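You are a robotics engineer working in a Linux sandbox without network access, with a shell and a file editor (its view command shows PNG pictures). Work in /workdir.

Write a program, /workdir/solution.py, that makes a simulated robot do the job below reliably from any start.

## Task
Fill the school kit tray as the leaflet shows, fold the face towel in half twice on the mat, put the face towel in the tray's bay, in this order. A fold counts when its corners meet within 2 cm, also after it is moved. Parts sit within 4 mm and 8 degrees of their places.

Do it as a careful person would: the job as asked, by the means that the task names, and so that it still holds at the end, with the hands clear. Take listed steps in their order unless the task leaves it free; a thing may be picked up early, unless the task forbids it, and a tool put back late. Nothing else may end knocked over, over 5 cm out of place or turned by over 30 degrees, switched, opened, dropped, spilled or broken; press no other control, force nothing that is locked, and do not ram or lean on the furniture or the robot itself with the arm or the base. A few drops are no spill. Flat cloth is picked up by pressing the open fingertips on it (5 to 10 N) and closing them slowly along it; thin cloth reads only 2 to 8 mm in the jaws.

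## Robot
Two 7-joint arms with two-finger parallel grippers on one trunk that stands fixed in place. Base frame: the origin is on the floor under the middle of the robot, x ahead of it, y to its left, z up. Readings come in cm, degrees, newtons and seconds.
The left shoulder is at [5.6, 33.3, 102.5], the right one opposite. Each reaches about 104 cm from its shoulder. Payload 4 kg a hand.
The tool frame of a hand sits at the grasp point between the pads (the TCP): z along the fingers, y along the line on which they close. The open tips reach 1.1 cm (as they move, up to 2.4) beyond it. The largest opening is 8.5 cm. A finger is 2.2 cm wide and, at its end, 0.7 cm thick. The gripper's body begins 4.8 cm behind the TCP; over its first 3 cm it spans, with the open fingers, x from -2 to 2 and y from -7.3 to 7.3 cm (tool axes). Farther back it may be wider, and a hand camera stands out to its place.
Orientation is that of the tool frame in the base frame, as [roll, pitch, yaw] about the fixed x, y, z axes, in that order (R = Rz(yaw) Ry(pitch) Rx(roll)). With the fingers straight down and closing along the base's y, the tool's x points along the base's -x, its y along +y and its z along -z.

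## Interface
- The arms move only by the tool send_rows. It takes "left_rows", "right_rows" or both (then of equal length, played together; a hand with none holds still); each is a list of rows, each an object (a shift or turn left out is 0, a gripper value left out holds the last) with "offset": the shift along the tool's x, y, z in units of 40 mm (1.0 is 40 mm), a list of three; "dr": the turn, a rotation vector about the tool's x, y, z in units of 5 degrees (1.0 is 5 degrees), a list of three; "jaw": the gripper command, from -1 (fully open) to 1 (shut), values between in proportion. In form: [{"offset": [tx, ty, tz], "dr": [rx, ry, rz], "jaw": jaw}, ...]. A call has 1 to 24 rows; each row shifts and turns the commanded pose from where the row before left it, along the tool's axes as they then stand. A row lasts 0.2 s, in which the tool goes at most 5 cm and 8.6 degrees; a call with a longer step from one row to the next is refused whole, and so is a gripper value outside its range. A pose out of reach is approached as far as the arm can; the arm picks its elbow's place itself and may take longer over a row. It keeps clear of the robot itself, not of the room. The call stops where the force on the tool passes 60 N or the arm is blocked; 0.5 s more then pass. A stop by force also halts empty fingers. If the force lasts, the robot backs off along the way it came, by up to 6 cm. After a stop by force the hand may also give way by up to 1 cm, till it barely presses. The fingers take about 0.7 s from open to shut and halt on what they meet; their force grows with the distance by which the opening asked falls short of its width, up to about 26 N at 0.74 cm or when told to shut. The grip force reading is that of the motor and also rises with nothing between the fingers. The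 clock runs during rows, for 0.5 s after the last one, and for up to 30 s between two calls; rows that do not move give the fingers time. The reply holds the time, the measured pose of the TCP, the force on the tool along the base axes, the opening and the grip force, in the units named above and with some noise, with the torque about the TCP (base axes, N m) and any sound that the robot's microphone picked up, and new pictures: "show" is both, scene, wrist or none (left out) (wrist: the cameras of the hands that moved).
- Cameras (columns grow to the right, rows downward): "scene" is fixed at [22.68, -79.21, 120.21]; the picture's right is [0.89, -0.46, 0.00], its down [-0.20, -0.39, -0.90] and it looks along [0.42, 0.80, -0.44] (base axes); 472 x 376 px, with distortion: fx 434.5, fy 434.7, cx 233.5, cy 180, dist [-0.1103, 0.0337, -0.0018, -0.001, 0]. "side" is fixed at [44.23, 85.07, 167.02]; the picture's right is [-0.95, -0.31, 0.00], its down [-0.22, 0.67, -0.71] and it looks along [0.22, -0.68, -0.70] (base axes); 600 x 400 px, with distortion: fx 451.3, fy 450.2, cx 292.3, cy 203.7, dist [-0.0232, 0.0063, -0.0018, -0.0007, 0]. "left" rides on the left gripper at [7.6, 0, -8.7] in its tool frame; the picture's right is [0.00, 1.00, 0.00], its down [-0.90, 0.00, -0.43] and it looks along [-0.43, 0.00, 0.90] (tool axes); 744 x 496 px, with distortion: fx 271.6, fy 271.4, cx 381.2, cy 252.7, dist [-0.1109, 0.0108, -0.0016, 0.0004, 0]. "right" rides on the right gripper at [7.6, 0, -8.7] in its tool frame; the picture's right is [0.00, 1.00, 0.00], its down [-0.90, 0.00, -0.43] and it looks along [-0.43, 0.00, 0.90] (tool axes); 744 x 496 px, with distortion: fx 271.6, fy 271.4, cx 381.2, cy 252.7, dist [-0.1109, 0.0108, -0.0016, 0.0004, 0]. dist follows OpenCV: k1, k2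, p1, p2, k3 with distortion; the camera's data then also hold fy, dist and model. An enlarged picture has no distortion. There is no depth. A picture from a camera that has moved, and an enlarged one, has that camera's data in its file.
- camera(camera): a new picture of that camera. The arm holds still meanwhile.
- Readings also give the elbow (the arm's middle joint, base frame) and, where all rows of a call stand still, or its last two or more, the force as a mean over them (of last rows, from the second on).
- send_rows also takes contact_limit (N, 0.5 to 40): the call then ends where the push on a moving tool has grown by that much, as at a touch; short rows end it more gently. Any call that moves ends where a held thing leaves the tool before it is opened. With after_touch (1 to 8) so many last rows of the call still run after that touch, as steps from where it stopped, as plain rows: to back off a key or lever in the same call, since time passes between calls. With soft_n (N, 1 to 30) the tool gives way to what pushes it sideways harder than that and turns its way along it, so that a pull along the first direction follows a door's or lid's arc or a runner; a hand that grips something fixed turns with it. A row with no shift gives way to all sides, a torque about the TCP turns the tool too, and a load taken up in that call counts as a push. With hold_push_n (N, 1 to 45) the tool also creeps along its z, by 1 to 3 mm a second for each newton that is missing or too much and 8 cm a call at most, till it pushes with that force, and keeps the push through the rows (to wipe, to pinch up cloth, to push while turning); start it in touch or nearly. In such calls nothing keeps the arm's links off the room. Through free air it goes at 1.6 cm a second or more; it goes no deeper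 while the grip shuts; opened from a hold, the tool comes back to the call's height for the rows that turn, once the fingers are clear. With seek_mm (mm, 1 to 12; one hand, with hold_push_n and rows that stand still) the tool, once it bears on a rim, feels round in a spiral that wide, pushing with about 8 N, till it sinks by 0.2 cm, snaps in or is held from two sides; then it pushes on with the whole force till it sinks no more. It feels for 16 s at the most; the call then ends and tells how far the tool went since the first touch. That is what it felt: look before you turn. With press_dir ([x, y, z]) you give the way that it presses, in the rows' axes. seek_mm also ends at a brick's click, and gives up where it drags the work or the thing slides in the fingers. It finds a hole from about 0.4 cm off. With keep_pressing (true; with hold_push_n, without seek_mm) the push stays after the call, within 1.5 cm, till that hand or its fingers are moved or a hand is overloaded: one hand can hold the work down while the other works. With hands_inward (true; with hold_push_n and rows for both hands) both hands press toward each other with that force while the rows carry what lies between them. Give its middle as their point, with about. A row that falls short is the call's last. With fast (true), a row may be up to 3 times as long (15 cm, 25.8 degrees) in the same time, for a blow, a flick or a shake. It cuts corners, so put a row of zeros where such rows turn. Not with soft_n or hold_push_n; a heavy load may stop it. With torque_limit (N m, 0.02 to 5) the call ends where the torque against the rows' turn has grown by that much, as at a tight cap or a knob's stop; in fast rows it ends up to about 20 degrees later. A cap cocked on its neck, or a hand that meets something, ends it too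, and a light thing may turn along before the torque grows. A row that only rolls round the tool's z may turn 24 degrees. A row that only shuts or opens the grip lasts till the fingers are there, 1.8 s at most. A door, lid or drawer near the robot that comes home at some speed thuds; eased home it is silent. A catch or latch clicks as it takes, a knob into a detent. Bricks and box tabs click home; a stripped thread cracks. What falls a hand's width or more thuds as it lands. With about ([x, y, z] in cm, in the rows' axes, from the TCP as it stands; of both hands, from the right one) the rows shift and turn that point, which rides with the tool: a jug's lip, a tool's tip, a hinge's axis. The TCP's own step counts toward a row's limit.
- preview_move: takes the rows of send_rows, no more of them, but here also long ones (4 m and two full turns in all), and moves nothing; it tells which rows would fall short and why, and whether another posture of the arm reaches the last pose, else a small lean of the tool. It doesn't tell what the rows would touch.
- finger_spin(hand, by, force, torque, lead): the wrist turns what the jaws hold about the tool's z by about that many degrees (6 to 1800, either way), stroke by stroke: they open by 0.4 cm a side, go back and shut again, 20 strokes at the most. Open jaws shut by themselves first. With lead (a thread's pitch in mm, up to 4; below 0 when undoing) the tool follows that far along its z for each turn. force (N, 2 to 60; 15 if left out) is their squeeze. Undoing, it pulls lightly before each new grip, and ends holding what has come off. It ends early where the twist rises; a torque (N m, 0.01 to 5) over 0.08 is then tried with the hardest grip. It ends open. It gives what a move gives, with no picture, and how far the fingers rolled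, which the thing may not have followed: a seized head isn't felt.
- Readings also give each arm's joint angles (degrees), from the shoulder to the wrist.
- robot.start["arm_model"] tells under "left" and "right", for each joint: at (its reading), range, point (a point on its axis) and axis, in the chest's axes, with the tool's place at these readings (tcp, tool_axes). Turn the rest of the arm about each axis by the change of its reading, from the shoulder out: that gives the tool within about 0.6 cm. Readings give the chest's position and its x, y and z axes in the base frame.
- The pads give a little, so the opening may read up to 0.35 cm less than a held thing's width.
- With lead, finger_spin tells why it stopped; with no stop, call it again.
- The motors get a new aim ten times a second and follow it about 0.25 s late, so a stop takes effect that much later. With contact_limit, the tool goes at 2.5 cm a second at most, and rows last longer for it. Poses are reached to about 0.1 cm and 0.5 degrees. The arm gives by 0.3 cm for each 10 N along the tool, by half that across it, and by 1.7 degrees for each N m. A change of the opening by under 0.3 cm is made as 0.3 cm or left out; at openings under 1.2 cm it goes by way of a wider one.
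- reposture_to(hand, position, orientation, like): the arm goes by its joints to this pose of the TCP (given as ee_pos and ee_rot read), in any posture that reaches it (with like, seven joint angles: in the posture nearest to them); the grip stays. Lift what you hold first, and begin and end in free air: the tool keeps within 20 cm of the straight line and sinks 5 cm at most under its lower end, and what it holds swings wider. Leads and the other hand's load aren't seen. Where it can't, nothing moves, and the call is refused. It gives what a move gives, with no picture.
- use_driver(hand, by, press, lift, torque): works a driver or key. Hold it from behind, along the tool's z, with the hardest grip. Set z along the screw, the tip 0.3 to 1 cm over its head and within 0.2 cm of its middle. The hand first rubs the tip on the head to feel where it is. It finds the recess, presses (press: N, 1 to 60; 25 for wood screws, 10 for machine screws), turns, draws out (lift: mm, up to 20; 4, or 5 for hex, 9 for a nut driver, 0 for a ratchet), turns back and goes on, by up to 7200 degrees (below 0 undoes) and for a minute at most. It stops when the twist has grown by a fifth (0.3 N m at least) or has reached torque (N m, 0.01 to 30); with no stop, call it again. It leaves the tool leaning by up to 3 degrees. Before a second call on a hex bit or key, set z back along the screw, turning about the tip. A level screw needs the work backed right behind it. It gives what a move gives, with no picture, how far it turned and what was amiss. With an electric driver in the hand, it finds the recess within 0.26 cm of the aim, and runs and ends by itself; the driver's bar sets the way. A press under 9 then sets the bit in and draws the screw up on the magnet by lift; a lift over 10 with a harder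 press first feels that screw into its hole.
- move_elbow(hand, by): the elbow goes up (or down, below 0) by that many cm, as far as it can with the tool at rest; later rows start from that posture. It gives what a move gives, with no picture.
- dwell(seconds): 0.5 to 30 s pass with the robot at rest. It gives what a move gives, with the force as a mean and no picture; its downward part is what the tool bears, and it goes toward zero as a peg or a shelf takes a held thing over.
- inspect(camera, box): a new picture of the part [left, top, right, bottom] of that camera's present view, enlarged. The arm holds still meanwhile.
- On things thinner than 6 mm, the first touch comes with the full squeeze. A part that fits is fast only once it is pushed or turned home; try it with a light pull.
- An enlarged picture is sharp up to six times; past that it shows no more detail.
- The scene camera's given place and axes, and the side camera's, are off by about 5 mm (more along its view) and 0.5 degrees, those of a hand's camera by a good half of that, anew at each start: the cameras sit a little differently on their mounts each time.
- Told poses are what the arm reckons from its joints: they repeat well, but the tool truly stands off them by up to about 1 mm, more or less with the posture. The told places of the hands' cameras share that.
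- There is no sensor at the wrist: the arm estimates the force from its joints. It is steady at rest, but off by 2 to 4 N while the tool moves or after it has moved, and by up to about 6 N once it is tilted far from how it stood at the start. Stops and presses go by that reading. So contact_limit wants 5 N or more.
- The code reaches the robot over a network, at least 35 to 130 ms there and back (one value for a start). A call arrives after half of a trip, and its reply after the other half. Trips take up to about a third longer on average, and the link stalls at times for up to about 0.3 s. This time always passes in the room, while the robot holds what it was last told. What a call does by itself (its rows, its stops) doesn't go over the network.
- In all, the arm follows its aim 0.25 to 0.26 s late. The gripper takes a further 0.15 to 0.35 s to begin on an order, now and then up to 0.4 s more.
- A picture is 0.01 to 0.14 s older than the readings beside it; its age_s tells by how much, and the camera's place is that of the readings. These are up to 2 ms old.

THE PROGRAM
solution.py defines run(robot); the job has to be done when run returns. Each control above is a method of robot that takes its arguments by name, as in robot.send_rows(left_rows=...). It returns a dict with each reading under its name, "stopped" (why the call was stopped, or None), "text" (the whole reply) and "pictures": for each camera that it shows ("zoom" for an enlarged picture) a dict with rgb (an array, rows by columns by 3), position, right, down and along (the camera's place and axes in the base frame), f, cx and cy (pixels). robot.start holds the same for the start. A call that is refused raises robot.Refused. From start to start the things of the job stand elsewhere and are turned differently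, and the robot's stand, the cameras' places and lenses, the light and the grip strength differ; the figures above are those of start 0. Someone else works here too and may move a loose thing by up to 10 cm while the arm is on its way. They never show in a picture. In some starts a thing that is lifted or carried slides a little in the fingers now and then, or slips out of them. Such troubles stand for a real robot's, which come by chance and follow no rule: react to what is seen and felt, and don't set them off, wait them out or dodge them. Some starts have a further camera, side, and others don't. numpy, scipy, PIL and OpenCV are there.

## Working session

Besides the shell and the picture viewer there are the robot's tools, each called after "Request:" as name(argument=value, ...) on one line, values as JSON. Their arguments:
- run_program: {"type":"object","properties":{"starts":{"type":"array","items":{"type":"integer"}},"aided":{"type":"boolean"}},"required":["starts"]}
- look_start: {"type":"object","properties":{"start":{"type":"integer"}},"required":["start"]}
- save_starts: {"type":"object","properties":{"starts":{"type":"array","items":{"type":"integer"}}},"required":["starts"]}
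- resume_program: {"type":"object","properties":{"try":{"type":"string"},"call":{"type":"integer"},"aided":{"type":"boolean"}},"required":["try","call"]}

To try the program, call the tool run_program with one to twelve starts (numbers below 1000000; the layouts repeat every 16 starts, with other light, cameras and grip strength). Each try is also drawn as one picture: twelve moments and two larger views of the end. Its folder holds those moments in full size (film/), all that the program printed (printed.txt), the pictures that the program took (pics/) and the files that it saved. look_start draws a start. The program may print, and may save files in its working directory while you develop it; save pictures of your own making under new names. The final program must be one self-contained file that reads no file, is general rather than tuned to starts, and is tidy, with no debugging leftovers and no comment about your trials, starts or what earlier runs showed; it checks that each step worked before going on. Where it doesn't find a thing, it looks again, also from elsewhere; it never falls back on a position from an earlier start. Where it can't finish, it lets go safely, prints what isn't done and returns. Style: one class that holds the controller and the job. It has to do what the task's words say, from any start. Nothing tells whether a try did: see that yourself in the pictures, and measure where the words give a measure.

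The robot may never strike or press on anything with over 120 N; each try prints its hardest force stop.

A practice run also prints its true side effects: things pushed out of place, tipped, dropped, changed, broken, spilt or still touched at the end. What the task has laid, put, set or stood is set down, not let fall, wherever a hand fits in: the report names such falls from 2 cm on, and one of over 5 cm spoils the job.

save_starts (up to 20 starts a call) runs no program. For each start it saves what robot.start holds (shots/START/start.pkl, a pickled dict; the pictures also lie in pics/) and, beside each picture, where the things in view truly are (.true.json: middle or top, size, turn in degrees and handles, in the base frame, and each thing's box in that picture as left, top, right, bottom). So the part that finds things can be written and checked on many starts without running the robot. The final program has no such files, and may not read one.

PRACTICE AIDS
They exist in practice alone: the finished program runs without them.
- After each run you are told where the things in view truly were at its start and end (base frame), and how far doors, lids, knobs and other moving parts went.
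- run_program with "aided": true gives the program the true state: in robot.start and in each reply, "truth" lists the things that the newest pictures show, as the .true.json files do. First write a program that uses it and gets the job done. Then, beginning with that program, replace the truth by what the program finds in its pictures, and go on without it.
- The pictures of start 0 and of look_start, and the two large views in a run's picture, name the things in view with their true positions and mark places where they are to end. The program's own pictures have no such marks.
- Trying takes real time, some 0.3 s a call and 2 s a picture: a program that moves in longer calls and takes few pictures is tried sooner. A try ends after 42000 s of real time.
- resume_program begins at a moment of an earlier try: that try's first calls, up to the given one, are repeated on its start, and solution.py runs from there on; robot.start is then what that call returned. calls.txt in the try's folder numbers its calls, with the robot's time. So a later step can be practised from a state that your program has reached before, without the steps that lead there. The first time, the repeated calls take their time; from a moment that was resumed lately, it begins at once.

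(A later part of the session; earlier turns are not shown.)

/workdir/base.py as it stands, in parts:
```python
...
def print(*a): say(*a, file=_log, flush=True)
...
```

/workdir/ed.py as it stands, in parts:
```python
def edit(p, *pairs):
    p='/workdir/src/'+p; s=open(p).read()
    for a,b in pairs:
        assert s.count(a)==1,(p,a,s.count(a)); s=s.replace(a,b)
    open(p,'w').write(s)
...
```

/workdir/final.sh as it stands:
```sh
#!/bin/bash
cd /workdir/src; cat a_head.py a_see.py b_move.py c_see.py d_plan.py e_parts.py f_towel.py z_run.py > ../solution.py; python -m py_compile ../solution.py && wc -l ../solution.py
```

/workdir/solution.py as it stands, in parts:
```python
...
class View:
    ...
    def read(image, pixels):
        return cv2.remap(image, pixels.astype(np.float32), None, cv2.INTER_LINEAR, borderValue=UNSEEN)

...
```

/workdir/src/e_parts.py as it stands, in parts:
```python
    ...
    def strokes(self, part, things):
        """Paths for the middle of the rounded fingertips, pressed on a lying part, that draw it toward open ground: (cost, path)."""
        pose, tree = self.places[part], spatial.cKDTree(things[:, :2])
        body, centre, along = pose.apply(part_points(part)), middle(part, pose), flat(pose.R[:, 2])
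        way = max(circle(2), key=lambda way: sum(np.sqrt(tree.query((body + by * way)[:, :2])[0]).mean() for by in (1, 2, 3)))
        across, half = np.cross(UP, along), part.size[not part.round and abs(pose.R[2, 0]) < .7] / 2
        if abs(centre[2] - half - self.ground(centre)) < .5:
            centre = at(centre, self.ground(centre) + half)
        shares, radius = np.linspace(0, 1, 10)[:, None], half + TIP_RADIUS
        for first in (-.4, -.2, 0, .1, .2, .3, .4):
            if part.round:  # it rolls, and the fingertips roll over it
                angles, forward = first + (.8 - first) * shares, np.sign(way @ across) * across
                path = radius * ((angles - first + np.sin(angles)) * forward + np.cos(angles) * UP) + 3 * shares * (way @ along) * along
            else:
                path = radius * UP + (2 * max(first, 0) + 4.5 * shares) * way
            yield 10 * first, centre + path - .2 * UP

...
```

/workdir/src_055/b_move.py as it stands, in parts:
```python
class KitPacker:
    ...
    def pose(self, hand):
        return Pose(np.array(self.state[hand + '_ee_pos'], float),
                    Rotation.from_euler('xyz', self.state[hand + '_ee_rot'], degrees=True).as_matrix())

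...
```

```bash
cd /workdir; python - <<'E'
from ed import *
edit('d_plan.py') if 0 else None
edit('e_parts.py',("part.size[not part.round and abs(pose.R[2, 0]) < .7] / 2","part.size[int(not part.round and abs(pose.R[2, 0]) < .7)] / 2"))
E
grep -n "in_bay" src/[a-f]_*.py; timeout 500 python tnudge.py 6 0
```

```text
src/c_see.py:91:    def in_bay(self, point):
6 highlighter 0 0 None 0s left [8.2 5.1 8.1] 0.00 az 0 2s
6 highlighter 90 0 None 0s left [-5.1  8.2  8.1] 0.00 az -90 2s
6 highlighter 180 0 None 0s left [-8.2 -5.1  8.1] 0.00 az 0 2s
6 highlighter 270 0 None 0s left [ 5.1 -7.7  8. ] 0.26 az -90 1s
6 eraser 0 0 None 0s left [8.2 6.6 7.8] 0.00 az 0 2s
6 eraser 90 0 None 0s left [-6.6  8.2  7.8] 0.00 az -90 2s
6 eraser 180 0 None 0s left [-8.2 -6.6  7.8] 0.00 az 0 2s
6 eraser 270 0 None 0s left [ 6.4 -7.4  7.7] 0.50 az -90 1s
6 crayon box 0 0 None 0s left [6.6 4.8 8.9] 0.00 az 0 2s
6 crayon box 90 0 None 0s left [-4.8  6.6  8.9] 0.00 az -90 1s
6 crayon box 180 0 None 0s left [-6.6 -4.8  8.9] 0.00 az 0 2s
6 crayon box 270 0 None 0s left [ 4.8 -6.2  8.8] 0.26 az -90 1s
0 highlighter 0 0 None 0s right [8.2 5.1 8.1] 0.00 az 0 2s
0 highlighter 90 0 None 0s right [-5.1  8.2  8.1] 0.00 az 89 1s
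0 highlighter 180 0 None 0s right [-8.2 -5.1  8.1] 0.00 az 0 1s
0 highlighter 270 0 None 0s right [ 5.1 -8.2  8.1] 0.00 az -90 1s
0 eraser 0 0 None 0s right [8.2 6.6 7.8] 0.00 az 0 1s
0 eraser 90 0 None 0s right [-6.6  8.2  7.8] 0.00 az 89 1s
0 eraser 180 0 None 0s right [-8.2 -6.6  7.8] 0.00 az 0 1s
0 eraser 270 0 None 0s right [ 6.6 -8.2  7.8] 0.00 az -90 1s
0 crayon box 0 0 None 0s right [6.5 4.9 8.9] 0.00 az 0 2s
0 crayon box 90 0 None 0s right [-4.9  6.6  8.9] 0.00 az 89 1s
0 crayon box 180 0 None 0s right [-6.5 -4.8  8.9] 0.00 az 0 1s
0 crayon box 270 0 None 0s right [ 4.9 -6.5  8.9] 0.00 az -90 2s
```

```bash
cd /workdir; cat src/f_towel.py
```

```text
    # ------------------------------------------------------------------ folding the towel

    @staticmethod
    def patches(view, height):
        """The outlines of the patches of towel in a view, the largest first, taken to lie at a height over the table."""
        mask = cv2.morphologyEx(view.colours['pink'].astype(np.uint8), cv2.MORPH_OPEN, np.ones((2, 2)), anchor=(0, 0))
        pieces = sorted(cv2.findContours(mask, cv2.RETR_EXTERNAL, cv2.CHAIN_APPROX_NONE)[0], key=cv2.contourArea, reverse=True)
        if not pieces or cv2.contourArea(pieces[0]) < 800:
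            raise Failed('the towel is not to be seen')
        return [view.on_level(piece[:, 0].astype(float), TABLE + height) - height * UP for piece in pieces if cv2.contourArea(piece) > 60]

    def look_down(self, point):
        """A picture of the bench round a point, from the nearer hand."""
        over = Pose(at(point - 16 * self.bench.R[:, 0], TABLE + 25), self.bench.R @ tool(0, 28))
        hand = self.free_hand(over)
        self.travel(hand, self.within_reach(hand, over), width=8.5)
        return self.look(hand)

    def see_towel(self, around, height, size, state):
        """Finds the towel, turned nearly as `around`, and makes sure that it has the size of a state: (view, outline, pose)."""
        point = around.p
        for aside in (0, 6 * Y, -6 * Y):
            view = self.look_down(point + aside)
            outline = self.patches(view, height)[0]
            (x, y), _, angle = cv2.minAreaRect(outline[:, :2].astype(np.float32))
            cloth = place(x, y, TABLE, heading(around.R[:, 0]) + wrap(angle - heading(around.R[:, 0]), 90))
            if np.abs(np.ptp(cloth.local(outline), axis=0)[:2] - size).max() < 2.5:
                return view, outline, cloth
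            point = cloth.p
        raise Failed('the towel does not lie ' + state)

    def see_halved(self, around):
        return self.see_towel(around, 1., (TOWEL + 1.2, TOWEL / 2 + .6), 'folded in half')[1:]

    def see_folded(self, around):
        """A view of the twice folded towel, its frame (x from the four corners across it) and where those corners lie."""
        view, outline, cloth = self.see_towel(around @ place(yaw=45), 1.8, TOWEL / 2 + .8, 'folded twice')
        return view, cloth @ place(yaw=-45), self.corner(outline, cloth, -1, 1)

    @staticmethod
    def corner(outline, frame, x, y):
        """Where the outermost edges of the layers meet; the signs x and y tell the corner in a frame."""
        points = frame.local(outline) * [x, y, 1]
        near = points[norm(points - points[points[:, :2].sum(1).argmax()]) < 2.8]
        return frame.apply(near.max(0) * [x, y, 1])

    def see_outline(self, hand, point, height):
        """The outline of the towel that lies round a point, from where a hand stands."""
        view = self.look(hand)
        outline = np.vstack([np.zeros((0, 3))] + [patch for patch in self.patches(view, height) if norm(patch - point).min() < 3.5])
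        fingers = hand_shape(round(self.width(hand), 1), 1.)  # they mirror the towel's colour
        return outline[~fingers.hides(self.pose(hand), view.pose.p, outline + height * UP, .15)]

    def corner_near(self, outline, frame, x, y, expected, tolerance):
        near = outline[norm(outline - expected) < 7]
        if not len(near) or norm(self.corner(near, frame, x, y) - expected) > tolerance:
            raise Failed('the towel is not where it was')
        return self.corner(near, frame, x, y)

    def see_corner(self, hand, frame, x, y, expected, height, tolerance):
        """Finds a corner of the towel from where a hand stands; x and y tell which one in a frame."""
        return self.corner_near(self.see_outline(hand, expected, height), frame, x, y, expected, tolerance)

    def stance(self, hand, frames, lean, azimuths=(-90, 90), width=3.):
        """The best tool axes for fingertips that ride in a frame which takes several poses: (cost, axes)."""
        things = self.obstacles(self.tray, self.places, None)
        options = []
        for azimuth in azimuths:
            poses = [fingertips(frame.p, frame.R @ tool(azimuth, lean), 0) for frame in frames]
            cost = sum(strain(hand, pose) for pose in poses) + abs(lean) / 8
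            if cost < np.inf:
                cost += sum(above(-hand_gap(pose, width, thing), -1, .3) for pose in poses for thing, _ in things)
            options.append((cost, tool(azimuth, lean)))
        return cheapest(options)

    def pinch(self, spots, layers):
        """Presses open fingertips on the towel and closes them along it; spots are the poses of the touch."""
        for height in (3, 0):
            goals = {hand: fingertips(spot.p + (layers * .55 + height) * UP, spot.R, PINCH) for hand, spot in spots.items()}
            if not self.move(goals, width=PINCH):
                raise Failed('a hand is held up on its way to the towel')
        rows = [{}] * 3 + [{'jaw': jaw(opening)} for opening in np.linspace(PINCH, 0, 5)[1:]]
        down = -next(iter(spots.values())).R[2]
        self.on_cloth = list(spots)
        self.call('send_rows', **{hand + '_rows': rows for hand in spots}, hold_push_n=7, press_dir=down.tolist())
        self.check_layers(layers)

    def check_layers(self, layers, share=1.):
        if min(map(self.width, self.on_cloth)) < share * LEAST_WIDTH[layers]:
            raise Slipped('not all layers of the towel are in the fingers')

    def carry(self, holds, corners, step=1.8):
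        """Moves pinched cloth along a broken line of (x, y, z, yaw); holds are the fingertips' poses in the moving frame."""
        corners = np.array(corners)
        corners[:, 3] = np.unwrap(corners[:, 3], period=360)
        frames = [place(*values) for values in polyline(corners, step)]
        paths = {hand: [self.within_reach(hand, fingertips(*(frame @ hold), 0)) for frame in frames] for hand, hold in holds.items()}
        if not self.follow(paths):
            raise Failed('the arms cannot carry the towel there')

    @contextlib.contextmanager
    def lifted(self, holds, corners, layers):
        """Lifts pinched cloth along a broken line, and lays it back as it was if that or the look that follows fails."""
        gone = 2
        try:
            self.carry(holds, corners[:2])
            self.check_layers(layers, .85)
            gone = len(corners)
            self.carry(holds, corners[1:])
            self.check_layers(layers, .7)
            yield
        except Failed:
            back = place(*corners[0]) @ place(-1.5, 0, .8)
            self.carry(holds, corners[1:gone][::-1] + way(back, (0, 0, 0)))
            raise

    def release(self, width):
        hands, self.on_cloth = self.on_cloth, []
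        self.call('send_rows', **{hand + '_rows': [{'jaw': jaw(width)}] for hand in hands})
        self.move({hand: self.within_reach(hand, self.pose(hand).shifted(5 * UP)) for hand in hands}, 1.4)

    def plan_first_fold(self, cloth, span):
        """Chooses the edge to lift: the fold's frame, each hand's side in it, how far the edge is drawn, and the tools' axes."""
        options = []
        for frame, lean in itertools.product((cloth, cloth @ place(yaw=90)), (20, 28, 35)):
            sides = {hand: SIDE[hand] * np.sign(frame.R[1, 1]) for hand in HANDS}
            top = frame.local(self.bench.apply(MAT))[0] - 20
            stances = {hand: self.stance(hand, [frame @ place(x, side * span, z) for x, z in ((-13.5, 0), (top, 13), (top + 17, 4))], lean)
                       for hand, side in sides.items()}
            options.append((sum(cost for cost, _ in stances.values()), (frame, sides, top, {hand: R for hand, (_, R) in stances.items()})))
        cost, plan = cheapest(options)
        if cost == np.inf:
            raise Failed('the hands do not reach the towel')
        return plan

    def first_fold(self):
        """Lays one edge of the open towel on the opposite one, a hand at each corner.

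        Returns the halved towel's frame, whose x is the way of the second fold, and the side of its open edges.
        """
        mat, inset = self.bench @ place(*MAT), np.array([1.6, 1.2, 0])
        span = TOWEL / 2 - inset[1] - .25
        _, outline, cloth = self.see_towel(mat, .45, TOWEL + .8, 'open')
        frame, sides, top, axes = self.plan_first_fold(cloth, span)
        onward = -np.sign(frame.local(self.tray.apply(BAY))[1] - frame.local(mat.p)[1])
        corners = {hand: self.corner(outline, frame, -1, side) for hand, side in sides.items()}
        for hand in HANDS:
            self.travel(hand, self.within_reach(hand, fingertips(corners[hand] + 9 * UP, frame.R @ axes[hand], PINCH)), width=PINCH)
            self.elbow_up(hand, 2)
        corners = {hand: self.see_corner(hand, frame, -1, side, corners[hand], .5, 1.5) for hand, side in sides.items()}
        edge = between(corners, sides)
        self.pinch({hand: Pose(corners[hand] + edge.R @ (inset * [1, -side, 0]), edge.R @ axes[hand]) for hand, side in sides.items()}, 1)

        frame = Pose(frame.p, edge.R)
        start = frame.local(edge.p) + inset[0] * X
        aside = start[1] + np.clip(frame.local(mat.apply(-1.5 * Y))[1] - start[1], -2, 2)
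        rise = way(frame, start + .2 * UP, start + [-1, 0, 5], (top, aside, 13), (top + 3.5, aside, 12.5), (top + 6.5, aside, 8.5))
        with self.lifted({hand: Pose(side * span * Y, axes[hand]) for hand, side in sides.items()}, rise, 1):
            corners = {hand: self.see_corner(hand, frame, 1, side, frame.apply([top + 21, aside + side * TOWEL / 2, 0]), .6, 5)
                       for hand, side in sides.items()}
        # What the jaws have gathered unrolls as they open; they gather more where the fingers point into the cloth.
        flaps = {hand: 3.05 - .3 * np.sign(side * axes[hand][1, 2]) for hand, side in sides.items()}
        lead = 1.05 * onward + .3  # the inner layer gains on the outer one in the second fold, so it starts behind
        end = between({hand: corners[hand] - flaps[hand] * frame.R[:, 0] for hand in HANDS}, sides) @ place(0, lead)
        slack = {hand: Pose(side * (span - .3) * Y, axes[hand]) for hand, side in sides.items()}
        self.carry(slack, rise[-1:] + way(end, (-5, 0, 5.5), (-2, 0, 3.5), (0, 0, 1.5)), 1.4)
        self.release(3.)
        self.move({hand: self.within_reach(hand, self.pose(hand).shifted([0, 5 * SIDE[hand], 6])) for hand in HANDS})
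        return end @ place(-3.5, 0, 0, 90 * onward), -onward

    def second_fold(self, around, open_side):
        """Lays one end of the halved towel on the other, holding the middle of that end; returns the folded towel's frame."""
        outline, frame = self.see_halved(around)
        across = -open_side * 7.4
        start, end = (self.corner(outline, frame, x, open_side) for x in (-1, 1))
        points = [start + frame.R @ [2, across, 0], frame.p + 12 * UP, end + frame.R @ [-4, across, 3]]
        frames = [Pose(point, frame.R) for point in points]
        # The jaws take both layers best where the fingers point toward the open edges.
        cost, (hand, axes) = cheapest((cost + 20 * (axes[1, 2] * open_side < 0), (hand, axes))
                                      for hand in HANDS for azimuth in (-90, 90) for lean in (-20, -10, 10, 20, 28, 35)
                                      for cost, axes in [self.stance(hand, frames, lean, [azimuth])])
        if cost == np.inf:
            raise Failed('the hands do not reach the towel')
        self.park(OTHER[hand])
        self.travel(hand, self.within_reach(hand, fingertips(points[0] + frame.R @ [15, 0, 10], frame.R @ axes, 0)), width=1.3)
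        before = self.see_corner(hand, frame, 1, open_side, end, 1.1, 2)
        self.move({hand: self.within_reach(hand, fingertips(points[0] + 10 * UP, frame.R @ axes, PINCH))}, width=PINCH)
        outline = self.see_outline(hand, start, .6)
        spot = Pose(self.corner_near(outline, frame, -1, open_side, start, 2), frame.R) @ place(0, across)
        inset, tilt = next(self.scoops)
        inset += min((x for x, y, _ in spot.local(outline) if abs(y) < 1.1 and abs(x) < 3), default=0)  # the end need not be straight
        spot = spot @ place(inset)
        holds = {hand: Pose(np.zeros(3), axes)}
        self.pinch({hand: spot @ Pose(np.zeros(3), turn(Y, -tilt) @ axes)}, 2)

        rise = way(spot, (0, 0, .5), (.5, 0, 5), (6, 0, 10.5), (12, 0, 12), (15, 0, 10))
        with self.lifted(holds, rise, 2):
            view, behind = self.look(hand), spot.apply(box_points((-1, -7, .4), (1.5, 7, .5), 1.))
            if view.read(view.colours['pink'].astype(np.float32), view.project(behind)[None]).mean() > .2:
                raise Failed('a layer of the towel has stayed behind')
            end = Pose(self.see_corner(hand, frame, 1, open_side, end, 1.1, 5), frame.R)
        gathered = end.local(before)[0]
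        end = end @ place(.15 - inset - .9 * gathered, across + .4 * open_side)
        self.carry(holds, rise[-1:] + way(end, (-3.5, 0, 7), (-1.2, 0, 4.5), (0, 0, 2.5)), 1.4)
        self.release(3.5)
        return end @ place(-4, 0, 0, 180 + 45 * open_side)

    # ------------------------------------------------------------------ putting the towel in the bay

    def front_edge(self, view):
        """A frame like the bench's, on the edge where the bright table top ends."""
        offsets = np.arange(FRONT_EDGE - 6, FRONT_EDGE + 6, .05)
        centre = self.bench.local(view.pose.p)[1]
        grid = self.bench.apply([[(u, centre + v, 0) for u in offsets] for v in range(-24, 25, 2)])
        light = np.median(view.read(view.rgb.sum(2, np.float32), view.project(grid)), 0)
        return self.bench @ place(offsets[ndimage.gaussian_filter1d(light, 4, order=1).argmax()])

    def slide(self, *poses):
        """Slides the folded towel from its pose through others, pressing the open fingertips on its middle."""
        frames = [pose.shifted(2 * UP) for start, end in zip(poses, poses[1:]) for pose in [start] + arc(start, end, 6, 30)]
        cost, (hand, axes) = cheapest((cost, (hand, axes)) for hand in HANDS for lean in (0, 12, 24)
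                                      for cost, axes in [self.stance(hand, frames, lean, range(0, 360, 15), 6.)])
        if cost == np.inf:
            raise Failed('the hands do not reach the towel')
        self.park(OTHER[hand])
        self.travel(hand, self.within_reach(hand, fingertips(poses[0].p + 6 * UP, poses[0].R @ axes, 6)), width=6)
        self.move({hand: fingertips(poses[0].p + 2.2 * UP, poses[0].R @ axes, 6)}, 2.)
        for start, end in zip(poses, poses[1:]):
            held = start.inverse() @ self.pose(hand)
            rows = [{}] * 3 + self.rows(hand, [frame @ held for frame in arc(start, end, 1.5, 7.5)])
            self.call('send_rows', **{hand + '_rows': rows[:24]}, hold_push_n=8, press_dir=(-axes[2]).tolist())
        with contextlib.suppress(Slipped):  # cloth that bulges between the fingers counts as held
            self.move({hand: self.pose(hand).shifted(2 * UP)}, 1., width=6.5)
        self.rise(hand, 4, 2.)

    def plan_stowing(self, edge):
        """Chooses the hand, the spot on the table's edge, the tool's axes, and the frame in the bay to lay the towel along."""
        options = []
        for hand, v, side, lean, yaw in itertools.product(HANDS, (24, 29, 34), (-90, 90), (-30, -20, -10, 0, 10), (-45, 45)):
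            spot, axes, bay = edge @ place(0, v), tool(side, lean), self.tray @ place(*BAY, yaw)
            cost = np.mean([strain(hand, tilted(frame, x, z, min(tilt, 55), width, axes))
                            for frame, keys in ((spot, REACHING + CLAMPING[-1:] + LIFTING), (bay, LAYING + LEAVING)) for x, z, tilt, width in keys])
            options.append((cost + (lean / 40) ** 2, (hand, spot, axes, bay)))
        cost, plan = cheapest(options)
        if cost == np.inf:
            raise Failed('no hand can take the towel to the bay')
        return plan

    def overhang(self, cloth, corner, spot):
        """Slides the folded towel till its four corners stand out over the table's edge; returns the spot where they do."""
        for _ in range(4):
            beyond, aside, _ = spot.local(corner)
            if abs(beyond + OVERHANG) < .8 and abs(aside) < 4 and angle_between(cloth, spot) < 12:
                return spot @ place(0, aside)
            goal = spot @ place(norm(cloth.p - corner) - OVERHANG)
            self.slide(cloth, *[Pose((goal @ place(6)).p, cloth.R)] * int(goal.local(cloth.p)[0] > 8), goal)
            _, cloth, corner = self.see_folded(goal)
            self.folded = cloth
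        raise Failed('the towel does not slide')

    def stow(self):
        """Clamps all four corners of the folded towel at the table's edge, and lays the towel in the bay."""
        self.check_tray()
        view, cloth, corner = self.see_folded(self.folded)
        if np.abs(self.tray.local(cloth.p)[:2]).max() < 15:
            return
        hand, spot, axes, bay = self.plan_stowing(self.front_edge(view))
        spot = self.overhang(cloth, corner, spot)
        reaching, clamping, lifting = ([tilted(spot, *key, axes) for key in keys] for keys in (REACHING, CLAMPING, LIFTING))
        laying, leaving = ([tilted(bay, *key, axes) for key in keys] for keys in (LAYING, LEAVING))
        self.park(OTHER[hand])
        self.travel(hand, reaching[0], width=8.5)
        try:
            self.sweep(hand, reaching[1:], 1.3)
            self.sweep(hand, clamping, 1.3, width=[opening for *_, opening in CLAMPING])
            self.grip(hand, 0)
            self.on_cloth = [hand]
            self.check_layers(4)
        except Failed:
            self.on_cloth = []
            self.sweep(hand, [reaching[-1], reaching[1], reaching[0]], 1.3, width=8.5)
            raise
        self.sweep(hand, lifting + laying[:1], 2.)
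        self.check_layers(1)
        self.sweep(hand, laying[1:], 1.3)
        self.on_cloth = []
        self.sweep(hand, leaving[:1], .5, width=LEAVING[0][3])
        self.sweep(hand, leaving[1:], 1.3)
        self.folded = bay

    def check_bay(self):
        _, cloth, _ = self.see_folded(self.folded)
        if np.abs(self.tray.local(cloth.p) - BAY).max() > (BAY_SIZE - TOWEL / 2) / 2 + .5:
            raise Failed('the towel does not lie within the bay')

    # ------------------------------------------------------------------ the job

    def put_towel_down(self):
        """Lowers the hands that hold the towel to the bench, and opens them."""
        if self.on_cloth:
            with contextlib.suppress(Failed):
                self.move({hand: Pose(at(self.pose(hand).p, min(self.pose(hand).p[2], TABLE + 5)), self.pose(hand).R)
                           for hand in self.on_cloth}, contact_limit=8)
            self.release(3.5)

    def persist(self, step, *arguments):
        """Runs a step with the towel; after a failure the hands let go, and the step begins anew with a fresh look."""
        for _ in range(3):
            with contextlib.suppress(Failed):
                return step(*arguments)
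            self.put_towel_down()
        return step(*arguments)

    def clear_up(self):
        """Lets go of everything, leaves the tray where it stood and takes the hands away."""
        steps = [self.put_towel_down, self.empty_hands] + [functools.partial(self.park, hand) for hand in HANDS]
        if self.bench and norm(self.tray.p - self.bench.p) > 4:
            steps.insert(2, functools.partial(self.shift_tray, self.bench))
        for step in steps:
            with contextlib.suppress(Failed, self.robot.Refused):
                step()

    def work(self):
        to_do = ['fill the tray', 'fold the towel', 'put the towel in the bay']
        try:
            self.find_bench()
            self.fill_tray()
            to_do.pop(0)
            self.folded = self.persist(self.second_fold, *self.persist(self.first_fold))
            self.see_folded(self.folded)
            to_do.pop(0)
            self.persist(self.stow)
            self.check_bay()
        except (Failed, self.robot.Refused) as trouble:
            print('Not done: %s (%s).' % ('; '.join(to_do), trouble))
        else:
            print('Done: the tray is filled, and the towel lies folded in its bay.')
        self.clear_up()
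```

```bash
cd /workdir; python - <<'E'
import re
s=open('src/c_see.py').read()
m=re.search(r"    def in_bay\(self, point\):\n(?:        .*\n)+\n",s); print(m.group(0))
open('src/c_see.py','w').write(s.replace(m.group(0),''))
E
./final.sh; python -m pyflakes solution.py 2>/dev/null; cp solution.py solution_059.py; rm -rf src_059; cp -r src src_059
```

```text
    def in_bay(self, point):
        return np.abs(self.tray.local(point) - BAY)[:2].max() < BAY_SIZE / 2


1810 ../solution.py
```

Request:
run_program(starts=[362,363,364,365,366,367,368,369,370,371,372,374])

```text
start 362: the program ran to its end; ended at 722 s after 415 calls; force stops 0; side effects: none; picture: runs/059_start362/film.png
truly, at the start (base frame, cm): crayon box middle [61.7, 32.2, 77.7], turned -85.0 degrees; yellow squared notebook middle [77.4, 20.4, 80.6], turned -113.0 degrees; eraser middle [71.9, 36.0, 75.8], turned -119.0 degrees; pencil tube middle [66.2, 23.7, 78.0], turned -22.0 degrees; glue stick middle [55.7, 17.4, 77.2], turned -90.0 degrees; highlighter middle [67.0, 36.2, 77.5], turned -79.0 degrees; face towel middle [70.7, -7.5, 73.3], its own corners [[56.2, 9.3, 73.3], [54.0, -20.9, 73.4], [84.3, -23.6, 73.3], [86.4, 6.5, 73.6]], 100% lying open; mat top [71.6, -4.5, 73.0], turned -90.0 degrees; tray's bay top [65.6, -36.0, 73.4], turned -90.0 degrees; tall riser middle [18.0, 80.5, 79.0], turned 0.0 degrees; purple notebook pack middle [17.5, 88.5, 83.9], turned 0.0 degrees; blue notebook pack middle [17.5, 94.5, 83.9], turned 0.0 degrees
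truly, at the end (base frame, cm): crayon box middle [78.5, -30.3, 78.1], turned -90.0 degrees; yellow squared notebook middle [84.0, -36.0, 80.7], turned -90.0 degrees; eraser middle [83.7, -28.4, 76.2], turned -90.0 degrees; pencil tube middle [78.7, -38.0, 78.4], turned -25.0 degrees; glue stick middle [78.5, -43.2, 77.6], turned -76.0 degrees; highlighter middle [83.7, -43.4, 77.9], turned 1.0 degrees; face towel middle [66.4, -37.1, 74.7], its own corners [[58.7, -29.8, 74.4], [58.5, -31.0, 74.8], [59.2, -29.8, 75.7], [59.0, -30.0, 73.8]], 27% lying open; mat top [71.6, -4.5, 73.0], turned -90.0 degrees; tray's bay top [65.6, -36.0, 73.4], turned -90.0 degrees; left steel cupboard door middle [70.7, -83.8, 92.0], turned to 0.0 degrees (shut 0.0, open 105.0); kit tray middle [70.6, -36.0, 74.7], turned -90.0 degrees
truly, parts that move: left steel cupboard door turns from 0 (shut) to 105 (open) degrees: 0 at the start, 0 to 0 on the way, 0 at the end
Done: the tray is filled, and the towel lies folded in its bay.

start 363: the program ran to its end; ended at 866 s after 509 calls; force stops 0; side effects: none; picture: runs/059_start363/film.png
truly, at the start (base frame, cm): crayon box middle [64.8, 43.5, 77.7], turned -84.0 degrees; yellow squared notebook middle [70.9, 23.9, 80.6], turned -81.0 degrees; eraser middle [71.4, 41.3, 75.8], turned -68.0 degrees; pencil tube middle [74.0, 34.9, 78.0], turned -160.0 degrees; glue stick middle [58.8, 29.3, 77.2], turned -101.0 degrees; highlighter middle [59.7, 38.6, 77.5], turned -55.0 degrees; face towel middle [73.8, 0.2, 73.4], its own corners [[57.4, 15.0, 73.3], [59.1, -15.1, 73.4], [88.8, -14.1, 75.0], [87.5, 16.1, 74.1]], 100% lying open; mat top [71.6, 0.5, 73.0], turned -90.0 degrees; tray's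 bay top [65.6, -31.0, 73.4], turned -90.0 degrees; notebook stand middle [70.9, 23.9, 74.6], turned -81.0 degrees
truly, at the end (base frame, cm): crayon box middle [78.5, -25.2, 78.1], turned 90.0 degrees; yellow squared notebook middle [83.9, -30.8, 80.7], turned -90.0 degrees; eraser middle [83.5, -23.2, 76.2], turned -90.0 degrees; pencil tube middle [78.5, -32.9, 78.4], turned 95.0 degrees; glue stick middle [78.4, -38.1, 77.6], turned -97.0 degrees; highlighter middle [83.6, -38.4, 77.9], turned -45.0 degrees; face towel middle [66.1, -31.6, 74.6], its own corners [[58.3, -24.5, 74.4], [58.4, -24.8, 75.1], [59.6, -24.6, 75.9], [58.5, -24.6, 73.8]], 27% lying open; mat top [71.6, 0.5, 73.0], turned -90.0 degrees; tray's bay top [65.5, -31.0, 73.4], turned -90.0 degrees; left steel cupboard door middle [70.7, -78.8, 92.0], turned to 0.0 degrees (shut 0.0, open 105.0)
truly, parts that move: left steel cupboard door turns from 0 (shut) to 105 (open) degrees: 0 at the start, 0 to 0 on the way, 0 at the end
Done: the tray is filled, and the towel lies folded in its bay.

start 364: the program ran to its end; ended at 836 s after 472 calls; force stops 0; side effects: none; picture: runs/059_start364/film.png
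truly, at the start (base frame, cm): crayon box middle [66.8, 23.2, 77.7], turned 68.0 degrees; yellow squared notebook middle [75.9, 25.9, 80.6], turned -115.0 degrees; eraser middle [63.4, 36.8, 75.8], turned -85.0 degrees; pencil tube middle [58.8, 42.2, 78.0], turned -66.0 degrees; glue stick middle [56.4, 29.7, 77.2], turned -64.0 degrees; highlighter middle [62.0, 30.0, 77.5], turned -89.0 degrees; face towel middle [70.7, 3.0, 73.3], its own corners [[54.2, 17.8, 73.3], [55.9, -12.4, 73.4], [86.3, -11.2, 73.3], [84.5, 18.9, 73.6]], 100% lying open; mat top [71.6, 0.5, 73.0], turned -90.0 degrees; tray's bay top [65.6, -31.0, 73.4], turned -90.0 degrees; notebook stand middle [75.9, 25.9, 74.6], turned -115.0 degrees
truly, at the end (base frame, cm): crayon box middle [78.7, -25.8, 78.1], turned -90.0 degrees; yellow squared notebook middle [84.0, -31.2, 80.7], turned -90.0 degrees; eraser middle [83.8, -23.8, 76.2], turned 90.0 degrees; pencil tube middle [78.6, -33.3, 78.4], turned -178.0 degrees; glue stick middle [78.5, -38.3, 77.6], turned -61.0 degrees; highlighter middle [83.7, -38.7, 77.9], turned -63.0 degrees; face towel middle [66.2, -32.2, 74.7], its own corners [[58.8, -24.6, 74.3], [58.6, -25.3, 74.8], [59.5, -24.7, 75.8], [59.3, -24.4, 73.8]], 26% lying open; mat top [71.6, 0.5, 73.0], turned -90.0 degrees; tray's bay top [65.6, -31.2, 73.4], turned -90.0 degrees; left steel cupboard door middle [70.7, -78.8, 92.0], turned to 0.0 degrees (shut 0.0, open 105.0)
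truly, parts that move: left steel cupboard door turns from 0 (shut) to 105 (open) degrees: 0 at the start, 0 to 0 on the way, 0 at the end
Done: the tray is filled, and the towel lies folded in its bay.

start 365: the program ran to its end; ended at 683 s after 395 calls; force stops 0; side effects: none; picture: runs/059_start365/film.png
truly, at the start (base frame, cm): crayon box middle [59.8, 51.5, 77.7], turned 126.0 degrees; yellow squared notebook middle [75.4, 35.7, 80.6], turned -59.0 degrees; eraser middle [64.2, 35.3, 75.8], turned -108.0 degrees; pencil tube middle [76.8, 47.1, 78.0], turned -54.0 degrees; glue stick middle [61.4, 27.9, 77.2], turned -107.0 degrees; highlighter middle [70.8, 48.4, 77.5], turned -125.0 degrees; face towel middle [69.4, 4.6, 73.3], its own corners [[53.5, 20.1, 73.3], [54.0, -10.1, 73.4], [84.3, -10.3, 73.3], [83.9, 19.9, 73.6]], 100% lying open; mat top [71.6, 5.5, 73.0], turned -90.0 degrees; tray's bay top [65.6, -26.0, 73.4], turned -90.0 degrees; kit tray middle [70.6, -26.0, 74.7], turned -90.0 degrees; tall riser middle [18.0, 90.5, 79.0], turned 0.0 degrees
truly, at the end (base frame, cm): crayon box middle [78.3, -20.3, 78.1], turned 90.0 degrees; yellow squared notebook middle [83.9, -25.7, 80.7], turned -90.0 degrees; eraser middle [83.5, -18.2, 76.2], turned -90.0 degrees; pencil tube middle [78.4, -28.0, 78.4], turned -87.0 degrees; glue stick middle [78.4, -33.1, 77.6], turned -101.0 degrees; highlighter middle [83.6, -33.4, 77.9], turned -81.0 degrees; face towel middle [65.5, -26.9, 74.7], its own corners [[57.9, -19.6, 74.2], [58.7, -19.6, 74.9], [59.2, -19.4, 75.9], [58.7, -19.0, 73.8]], 28% lying open; mat top [71.6, 5.5, 73.0], turned -90.0 degrees; tray's bay top [65.5, -25.9, 73.4], turned -90.0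 degrees; left steel cupboard door middle [70.7, -73.8, 92.0], turned to 0.0 degrees (shut 0.0, open 105.0); notebook stand middle [75.4, 35.7, 74.6], turned -58.0 degrees
truly, parts that move: left steel cupboard door turns from 0 (shut) to 105 (open) degrees: 0 at the start, 0 to 0 on the way, 0 at the end
Done: the tray is filled, and the towel lies folded in its bay.

start 366: the program ran to its end; ended at 695 s after 392 calls; force stops 0; side effects: none; picture: runs/059_start366/film.png
truly, at the start (base frame, cm): crayon box middle [57.0, 25.9, 77.7], turned -162.0 degrees; yellow squared notebook middle [79.3, 32.8, 80.6], turned -64.0 degrees; eraser middle [73.0, 45.2, 75.8], turned -72.0 degrees; pencil tube middle [63.9, 51.0, 78.0], turned -29.0 degrees; glue stick middle [66.5, 29.3, 77.2], turned -67.0 degrees; highlighter middle [66.7, 40.0, 77.5], turned -84.0 degrees; face towel middle [74.3, 2.7, 73.3], its own corners [[58.0, 17.8, 73.3], [59.2, -12.4, 73.4], [89.6, -11.8, 73.3], [88.4, 18.4, 73.6]], 100% lying open; mat top [71.6, 5.5, 73.0], turned -90.0 degrees; tray's bay top [65.6, -26.0, 73.4], turned -90.0 degrees; kit tray middle [70.6, -26.0, 74.7], turned -90.0 degrees
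truly, at the end (base frame, cm): crayon box middle [78.5, -21.0, 78.1], turned 90.0 degrees; yellow squared notebook middle [84.0, -26.5, 80.7], turned -90.0 degrees; eraser middle [83.8, -18.9, 76.2], turned -90.0 degrees; pencil tube middle [78.5, -28.7, 78.4], turned -38.0 degrees; glue stick middle [78.5, -33.8, 77.6], turned -49.0 degrees; highlighter middle [83.7, -34.1, 77.9], turned -40.0 degrees; face towel middle [66.2, -27.4, 74.7], its own corners [[58.7, -20.1, 74.3], [58.7, -20.5, 74.9], [59.3, -20.1, 75.7], [59.0, -20.0, 73.8]], 26% lying open; mat top [71.6, 5.5, 73.0], turned -90.0 degrees; tray's bay top [65.6, -26.5, 73.4], turned -90.0 degrees; left steel cupboard door middle [70.7, -73.8, 92.0], turned to 0.0 degrees (shut 0.0, open 105.0)
truly, parts that move: left steel cupboard door turns from 0 (shut) to 105 (open) degrees: 0 at the start, 0 to 0 on the way, 0 at the end
Done: the tray is filled, and the towel lies folded in its bay.

start 367: the program ran to its end; ended at 747 s after 403 calls; force stops 0; side effects: none; picture: runs/059_start367/film.png
truly, at the start (base frame, cm): crayon box middle [63.8, 20.9, 77.7], turned -89.0 degrees; yellow squared notebook middle [72.1, 29.7, 80.6], turned -86.0 degrees; eraser middle [56.1, 22.9, 75.8], turned -94.0 degrees; pencil tube middle [72.7, 39.7, 78.0], turned -176.0 degrees; glue stick middle [62.4, 30.4, 77.2], turned -57.0 degrees; highlighter middle [67.0, 26.9, 77.5], turned -105.0 degrees; face towel middle [73.0, 3.7, 73.3], its own corners [[56.8, 18.5, 73.3], [58.3, -11.5, 73.4], [88.6, -10.5, 73.3], [86.3, 19.6, 73.6]], 100% lying open; mat top [71.6, 0.5, 73.0], turned -90.0 degrees; tray's bay top [65.6, -31.0, 73.4], turned -90.0 degrees; tall riser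 middle [18.0, 85.5, 79.0], turned 0.0 degrees; purple notebook pack middle [17.5, 93.5, 83.9], turned 0.0 degrees; kit tray middle [70.6, -31.0, 74.7], turned -90.0 degrees; blue notebook pack middle [17.5, 99.5, 83.9], turned 0.0 degrees
truly, at the end (base frame, cm): crayon box middle [78.5, -25.5, 78.1], turned -90.0 degrees; yellow squared notebook middle [84.0, -31.2, 80.7], turned -90.0 degrees; eraser middle [83.7, -23.6, 76.2], turned -90.0 degrees; pencil tube middle [78.5, -33.3, 78.4], turned 125.0 degrees; glue stick middle [78.5, -38.5, 77.6], turned -54.0 degrees; highlighter middle [83.7, -38.8, 77.9], turned -119.0 degrees; face towel middle [66.6, -32.2, 74.7], its own corners [[59.1, -25.4, 74.3], [58.7, -25.7, 74.8], [59.4, -25.0, 75.7], [59.5, -24.8, 73.8]], 27% lying open; mat top [71.6, 0.5, 73.0], turned -90.0 degrees; tray's bay top [65.6, -31.3, 73.4], turned -90.0 degrees; left steel cupboard door middle [70.7, -78.8, 92.0], turned to 0.0 degrees (shut 0.0, open 105.0)
truly, parts that move: left steel cupboard door turns from 0 (shut) to 105 (open) degrees: 0 at the start, 0 to 0 on the way, 0 at the end
Done: the tray is filled, and the towel lies folded in its bay.

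start 368: the program ran to its end; ended at 738 s after 429 calls; force stops 0; side effects: none; picture: runs/059_start368/film.png
truly, at the start (base frame, cm): crayon box middle [63.2, 43.5, 77.7], turned 84.0 degrees; yellow squared notebook middle [75.3, 21.7, 80.6], turned -58.0 degrees; eraser middle [67.9, 23.2, 75.8], turned -79.0 degrees; pencil tube middle [59.0, 19.3, 78.0], turned -161.0 degrees; glue stick middle [66.3, 35.3, 77.2], turned -83.0 degrees; highlighter middle [61.1, 25.2, 77.5], turned -78.0 degrees; face towel middle [72.7, -2.7, 73.3], its own corners [[55.6, 11.4, 73.3], [58.6, -18.7, 73.4], [88.8, -16.3, 73.3], [85.9, 13.8, 73.6]], 100% lying open; mat top [71.6, 0.5, 73.0], turned -90.0 degrees; tray's bay top [65.6, -31.0, 73.4], turned -90.0 degrees; kit tray middle [70.6, -31.0, 74.7], turned -90.0 degrees; notebook stand middle [75.3, 21.7, 74.6], turned -58.0 degrees
truly, at the end (base frame, cm): crayon box middle [78.5, -25.2, 78.1], turned -90.0 degrees; yellow squared notebook middle [84.0, -30.9, 80.7], turned -90.0 degrees; eraser middle [83.7, -23.3, 76.2], turned -90.0 degrees; pencil tube middle [78.5, -33.0, 78.4], turned -143.0 degrees; glue stick middle [78.5, -38.2, 77.6], turned -49.0 degrees; highlighter middle [83.7, -38.5, 77.9], turned -99.0 degrees; face towel middle [66.2, -31.9, 74.7], its own corners [[58.6, -24.4, 74.3], [58.8, -25.0, 74.9], [59.3, -24.7, 75.9], [59.2, -24.2, 73.8]], 27% lying open; mat top [71.6, 0.5, 73.0], turned -90.0 degrees; tray's bay top [65.6, -31.0, 73.4], turned -90.0 degrees; left steel cupboard door middle [70.7, -78.8, 92.0], turned to 0.0 degrees (shut 0.0, open 105.0)
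truly, parts that move: left steel cupboard door turns from 0 (shut) to 105 (open) degrees: 0 at the start, 0 to 0 on the way, 0 at the end
Done: the tray is filled, and the towel lies folded in its bay.

start 369: the program ran to its end; ended at 741 s after 428 calls; force stops 0; side effects: none; picture: runs/059_start369/film.png
truly, at the start (base frame, cm): crayon box middle [75.8, 33.5, 77.7], turned -37.0 degrees; yellow squared notebook middle [75.5, 17.6, 80.6], turned -102.0 degrees; eraser middle [65.7, 31.4, 75.8], turned -125.0 degrees; pencil tube middle [63.0, 19.2, 78.0], turned -68.0 degrees; glue stick middle [69.6, 28.6, 77.2], turned -91.0 degrees; highlighter middle [66.8, 36.1, 77.5], turned -115.0 degrees; face towel middle [72.4, -8.8, 73.3], its own corners [[55.9, 6.0, 73.3], [57.6, -24.2, 73.4], [88.0, -23.0, 73.3], [86.2, 7.1, 73.6]], 100% lying open; mat top [71.6, -4.5, 73.0], turned -90.0 degrees; tray's bay top [65.6, -36.0, 73.4], turned -90.0 degrees; tall riser middle [18.0, 80.5, 79.0], turned 0.0 degrees; purple notebook pack middle [17.5, 88.5, 83.9], turned 0.0 degrees; blue notebook pack middle [17.5, 94.5, 83.9], turned 0.0 degrees; green notebook pack middle [17.5, 100.5, 83.9], turned 0.0 degrees
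truly, at the end (base frame, cm): crayon box middle [78.5, -30.3, 78.1], turned -90.0 degrees; yellow squared notebook middle [84.0, -35.9, 80.7], turned -90.0 degrees; eraser middle [83.7, -28.3, 76.2], turned -90.0 degrees; pencil tube middle [78.5, -38.0, 78.4], turned -70.0 degrees; glue stick middle [78.6, -43.1, 77.6], turned -77.0 degrees; highlighter middle [83.7, -43.5, 77.9], turned -153.0 degrees; face towel middle [65.8, -36.6, 74.7], its own corners [[58.1, -28.8, 74.4], [59.8, -29.1, 75.1], [59.3, -29.9, 76.0], [58.1, -28.9, 73.8]], 27% lying open; mat top [71.6, -4.5, 73.0], turned -90.0 degrees; tray's bay top [65.6, -36.0, 73.4], turned -90.0 degrees; left steel cupboard door middle [70.7, -83.8, 92.0], turned to 0.0 degrees (shut 0.0, open 105.0); kit tray middle [70.6, -36.0, 74.7], turned -90.0 degrees
truly, parts that move: left steel cupboard door turns from 0 (shut) to 105 (open) degrees: 0 at the start, 0 to 0 on the way, 0 at the end
Done: the tray is filled, and the towel lies folded in its bay.

start 370: the program ran to its end; ended at 824 s after 463 calls; force stops 0; side effects: none; picture: runs/059_start370/film.png
truly, at the start (base frame, cm): crayon box middle [32.7, 72.0, 77.7], turned 179.0 degrees; yellow squared notebook middle [51.5, 68.9, 80.6], turned -42.0 degrees; eraser middle [28.1, 68.3, 75.8], turned -66.0 degrees; pencil tube middle [36.0, 51.7, 78.0], turned -53.0 degrees; glue stick middle [25.9, 58.4, 77.2], turned -82.0 degrees; highlighter middle [30.2, 62.4, 77.5], turned -19.0 degrees; face towel middle [55.1, 44.1, 73.3], its own corners [[32.9, 43.3, 73.3], [55.1, 22.8, 73.4], [76.1, 44.7, 73.3], [53.8, 64.8, 74.0]], 100% lying open; mat top [57.4, 43.9, 73.0], turned -45.0 degrees; tray's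 bay top [75.4, 17.4, 73.4], turned -45.0 degrees
truly, at the end (base frame, cm): crayon box middle [80.9, 30.4, 78.1], turned 134.0 degrees; yellow squared notebook middle [88.6, 30.2, 80.7], turned -46.0 degrees; eraser middle [83.2, 35.3, 76.2], turned -45.0 degrees; pencil tube middle [86.2, 24.9, 78.4], turned -134.0 degrees; glue stick middle [89.7, 21.4, 77.6], turned -15.0 degrees; highlighter middle [93.6, 24.7, 77.9], turned -90.0 degrees; face towel middle [76.0, 16.4, 74.6], its own corners [[66.1, 16.4, 75.8], [65.9, 17.3, 75.2], [65.6, 17.3, 74.5], [65.6, 17.4, 73.9]], 26% lying open; mat top [57.4, 43.9, 73.0], turned -45.0 degrees; tray's bay top [75.5, 17.3, 73.4], turned -46.0 degrees; notebook stand middle [51.5, 68.9, 74.6], turned -42.0 degrees; leaflet middle [81.2, 61.7, 86.3], turned -39.0 degrees
truly, parts that move: left steel cupboard door turns from 0 (shut) to 105 (open) degrees: 0 at the start, 0 to 0 on the way, 0 at the end
Done: the tray is filled, and the towel lies folded in its bay.

start 371: the program ran to its end; ended at 662 s after 372 calls; force stops 0; side effects: none; picture: runs/059_start371/film.png
truly, at the start (base frame, cm): crayon box middle [65.9, 22.9, 77.7], turned -142.0 degrees; yellow squared notebook middle [84.7, 19.8, 80.6], turned -121.0 degrees; eraser middle [76.1, 23.3, 75.8], turned -97.0 degrees; pencil tube middle [64.7, 15.3, 78.0], turned -20.0 degrees; glue stick middle [67.1, 31.4, 77.2], turned -101.0 degrees; highlighter middle [55.4, 26.0, 77.5], turned -110.0 degrees; face towel middle [72.0, -6.9, 73.3], its own corners [[58.3, 10.6, 73.3], [54.7, -19.4, 73.4], [84.8, -23.7, 73.3], [88.4, 6.3, 73.6]], 100% lying open; mat top [71.6, -4.5, 73.0], turned -90.0 degrees;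 tray's bay top [65.6, -36.0, 73.4], turned -90.0 degrees; kit tray middle [70.6, -36.0, 74.7], turned -90.0 degrees
truly, at the end (base frame, cm): crayon box middle [78.5, -30.1, 78.1], turned 91.0 degrees; yellow squared notebook middle [84.1, -35.5, 80.7], turned -90.0 degrees; eraser middle [83.7, -28.0, 76.2], turned -90.0 degrees; pencil tube middle [78.6, -37.7, 78.4], turned -3.0 degrees; glue stick middle [78.6, -42.9, 77.6], turned -90.0 degrees; highlighter middle [83.8, -43.1, 77.9], turned -107.0 degrees; face towel middle [66.1, -37.2, 74.7], its own corners [[59.0, -29.5, 74.3], [59.8, -29.7, 74.9], [59.3, -29.6, 75.9], [59.4, -29.2, 73.8]], 27% lying open; mat top [71.6, -4.5, 73.0], turned -90.0 degrees; tray's bay top [65.7, -35.8, 73.4], turned -90.0 degrees; left steel cupboard door middle [70.7, -83.8, 92.0], turned to 0.0 degrees (shut 0.0, open 105.0); tall riser middle [18.0, 80.5, 79.0], turned 0.0 degrees; kit tray middle [70.7, -35.8, 74.7], turned -90.0 degrees
truly, parts that move: left steel cupboard door turns from 0 (shut) to 105 (open) degrees: 0 at the start, 0 to 0 on the way, 0 at the end
Done: the tray is filled, and the towel lies folded in its bay.

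start 372: the program ran to its end; ended at 812 s after 478 calls; force stops 0; side effects: none; picture: runs/059_start372/film.png
truly, at the start (base frame, cm): crayon box middle [75.8, 25.6, 77.7], turned 145.0 degrees; yellow squared notebook middle [73.8, 36.3, 80.6], turned -117.0 degrees; eraser middle [61.7, 43.8, 75.8], turned -84.0 degrees; pencil tube middle [64.0, 33.7, 78.0], turned -138.0 degrees; glue stick middle [65.6, 40.4, 77.2], turned -79.0 degrees; highlighter middle [67.6, 47.4, 77.5], turned -79.0 degrees; face towel middle [70.9, 3.6, 73.3], its own corners [[53.2, 17.0, 73.3], [57.5, -13.0, 73.4], [87.6, -9.2, 73.3], [83.3, 20.6, 73.6]], 100% lying open; mat top [71.6, 5.5, 73.0], turned -90.0 degrees; tray's bay top [65.6, -26.0, 73.4], turned -90.0 degrees; kit tray middle [70.6, -26.0, 74.7], turned -90.0 degrees; tall riser middle [18.0, 90.5, 79.0], turned 0.0 degrees; purple notebook pack middle [17.5, 98.5, 83.9], turned 0.0 degrees
truly, at the end (base frame, cm): crayon box middle [78.4, -20.1, 78.1], turned 90.0 degrees; yellow squared notebook middle [83.9, -25.7, 80.7], turned -90.0 degrees; eraser middle [83.6, -18.3, 76.2], turned -90.0 degrees; pencil tube middle [78.5, -27.8, 78.4], turned -139.0 degrees; glue stick middle [78.5, -32.8, 77.6], turned -89.0 degrees; highlighter middle [83.7, -33.1, 77.9], turned -26.0 degrees; face towel middle [65.9, -26.8, 74.7], its own corners [[57.9, -19.7, 74.3], [58.8, -20.2, 74.9], [59.0, -19.8, 75.8], [58.4, -19.5, 73.8]], 27% lying open; mat top [71.6, 5.5, 73.0], turned -90.0 degrees; tray's bay top [65.5, -25.9, 73.4], turned -90.0 degrees; left steel cupboard door middle [70.7, -73.8, 92.0], turned to 0.0 degrees (shut 0.0, open 105.0); notebook stand middle [73.8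, 36.3, 74.6], turned -117.0 degrees
truly, parts that move: left steel cupboard door turns from 0 (shut) to 105 (open) degrees: 0 at the start, 0 to 0 on the way, 0 at the end
Done: the tray is filled, and the towel lies folded in its bay.

start 374: the program ran to its end; ended at 617 s after 352 calls; force stops 0; side effects: none; picture: runs/059_start374/film.png
truly, at the start (base frame, cm): crayon box middle [53.0, 69.4, 77.7], turned 141.0 degrees; yellow squared notebook middle [40.2, 57.6, 80.6], turned -25.0 degrees; eraser middle [37.1, 71.1, 75.8], turned -19.0 degrees; pencil tube middle [18.7, 75.2, 78.0], turned 155.0 degrees; glue stick middle [27.8, 58.9, 77.2], turned -82.0 degrees; highlighter middle [26.6, 66.8, 77.5], turned -57.0 degrees; face towel middle [58.3, 46.1, 73.3], its own corners [[36.2, 46.6, 73.3], [57.2, 24.9, 73.4], [79.4, 45.5, 73.3], [58.5, 67.2, 73.6]], 100% lying open; mat top [57.4, 43.9, 73.0], turned -45.0 degrees; tray's bay top [75.4, 17.4, 73.4], turned -45.0 degrees; notebook stand middle [40.2, 57.6, 74.6], turned -25.0 degrees
truly, at the end (base frame, cm): crayon box middle [80.5, 30.5, 78.1], turned 135.0 degrees; yellow squared notebook middle [88.3, 30.5, 80.7], turned -45.0 degrees; eraser middle [82.7, 35.6, 76.2], turned -45.0 degrees; pencil tube middle [85.9, 25.2, 78.4], turned 88.0 degrees; glue stick middle [89.6, 21.4, 77.6], turned -17.0 degrees; highlighter middle [93.4, 25.0, 77.9], turned -132.0 degrees; face towel middle [76.1, 16.8, 74.6], its own corners [[66.6, 16.1, 75.8], [66.2, 17.6, 75.2], [65.8, 16.8, 74.5], [65.4, 16.5, 74.0]], 27% lying open; mat top [57.4, 43.9, 73.0], turned -45.0 degrees; tray's bay top [75.4, 17.4, 73.4], turned -45.0 degrees; notebook stand middle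 [40.2, 57.7, 74.6], turned -24.0 degrees; leaflet middle [82.0, 58.4, 86.3], turned -50.0 degrees
truly, parts that move: left steel cupboard door turns from 0 (shut) to 105 (open) degrees: 0 at the start, 0 to 0 on the way, 0 at the end
Done: the tray is filled, and the towel lies folded in its bay.
```

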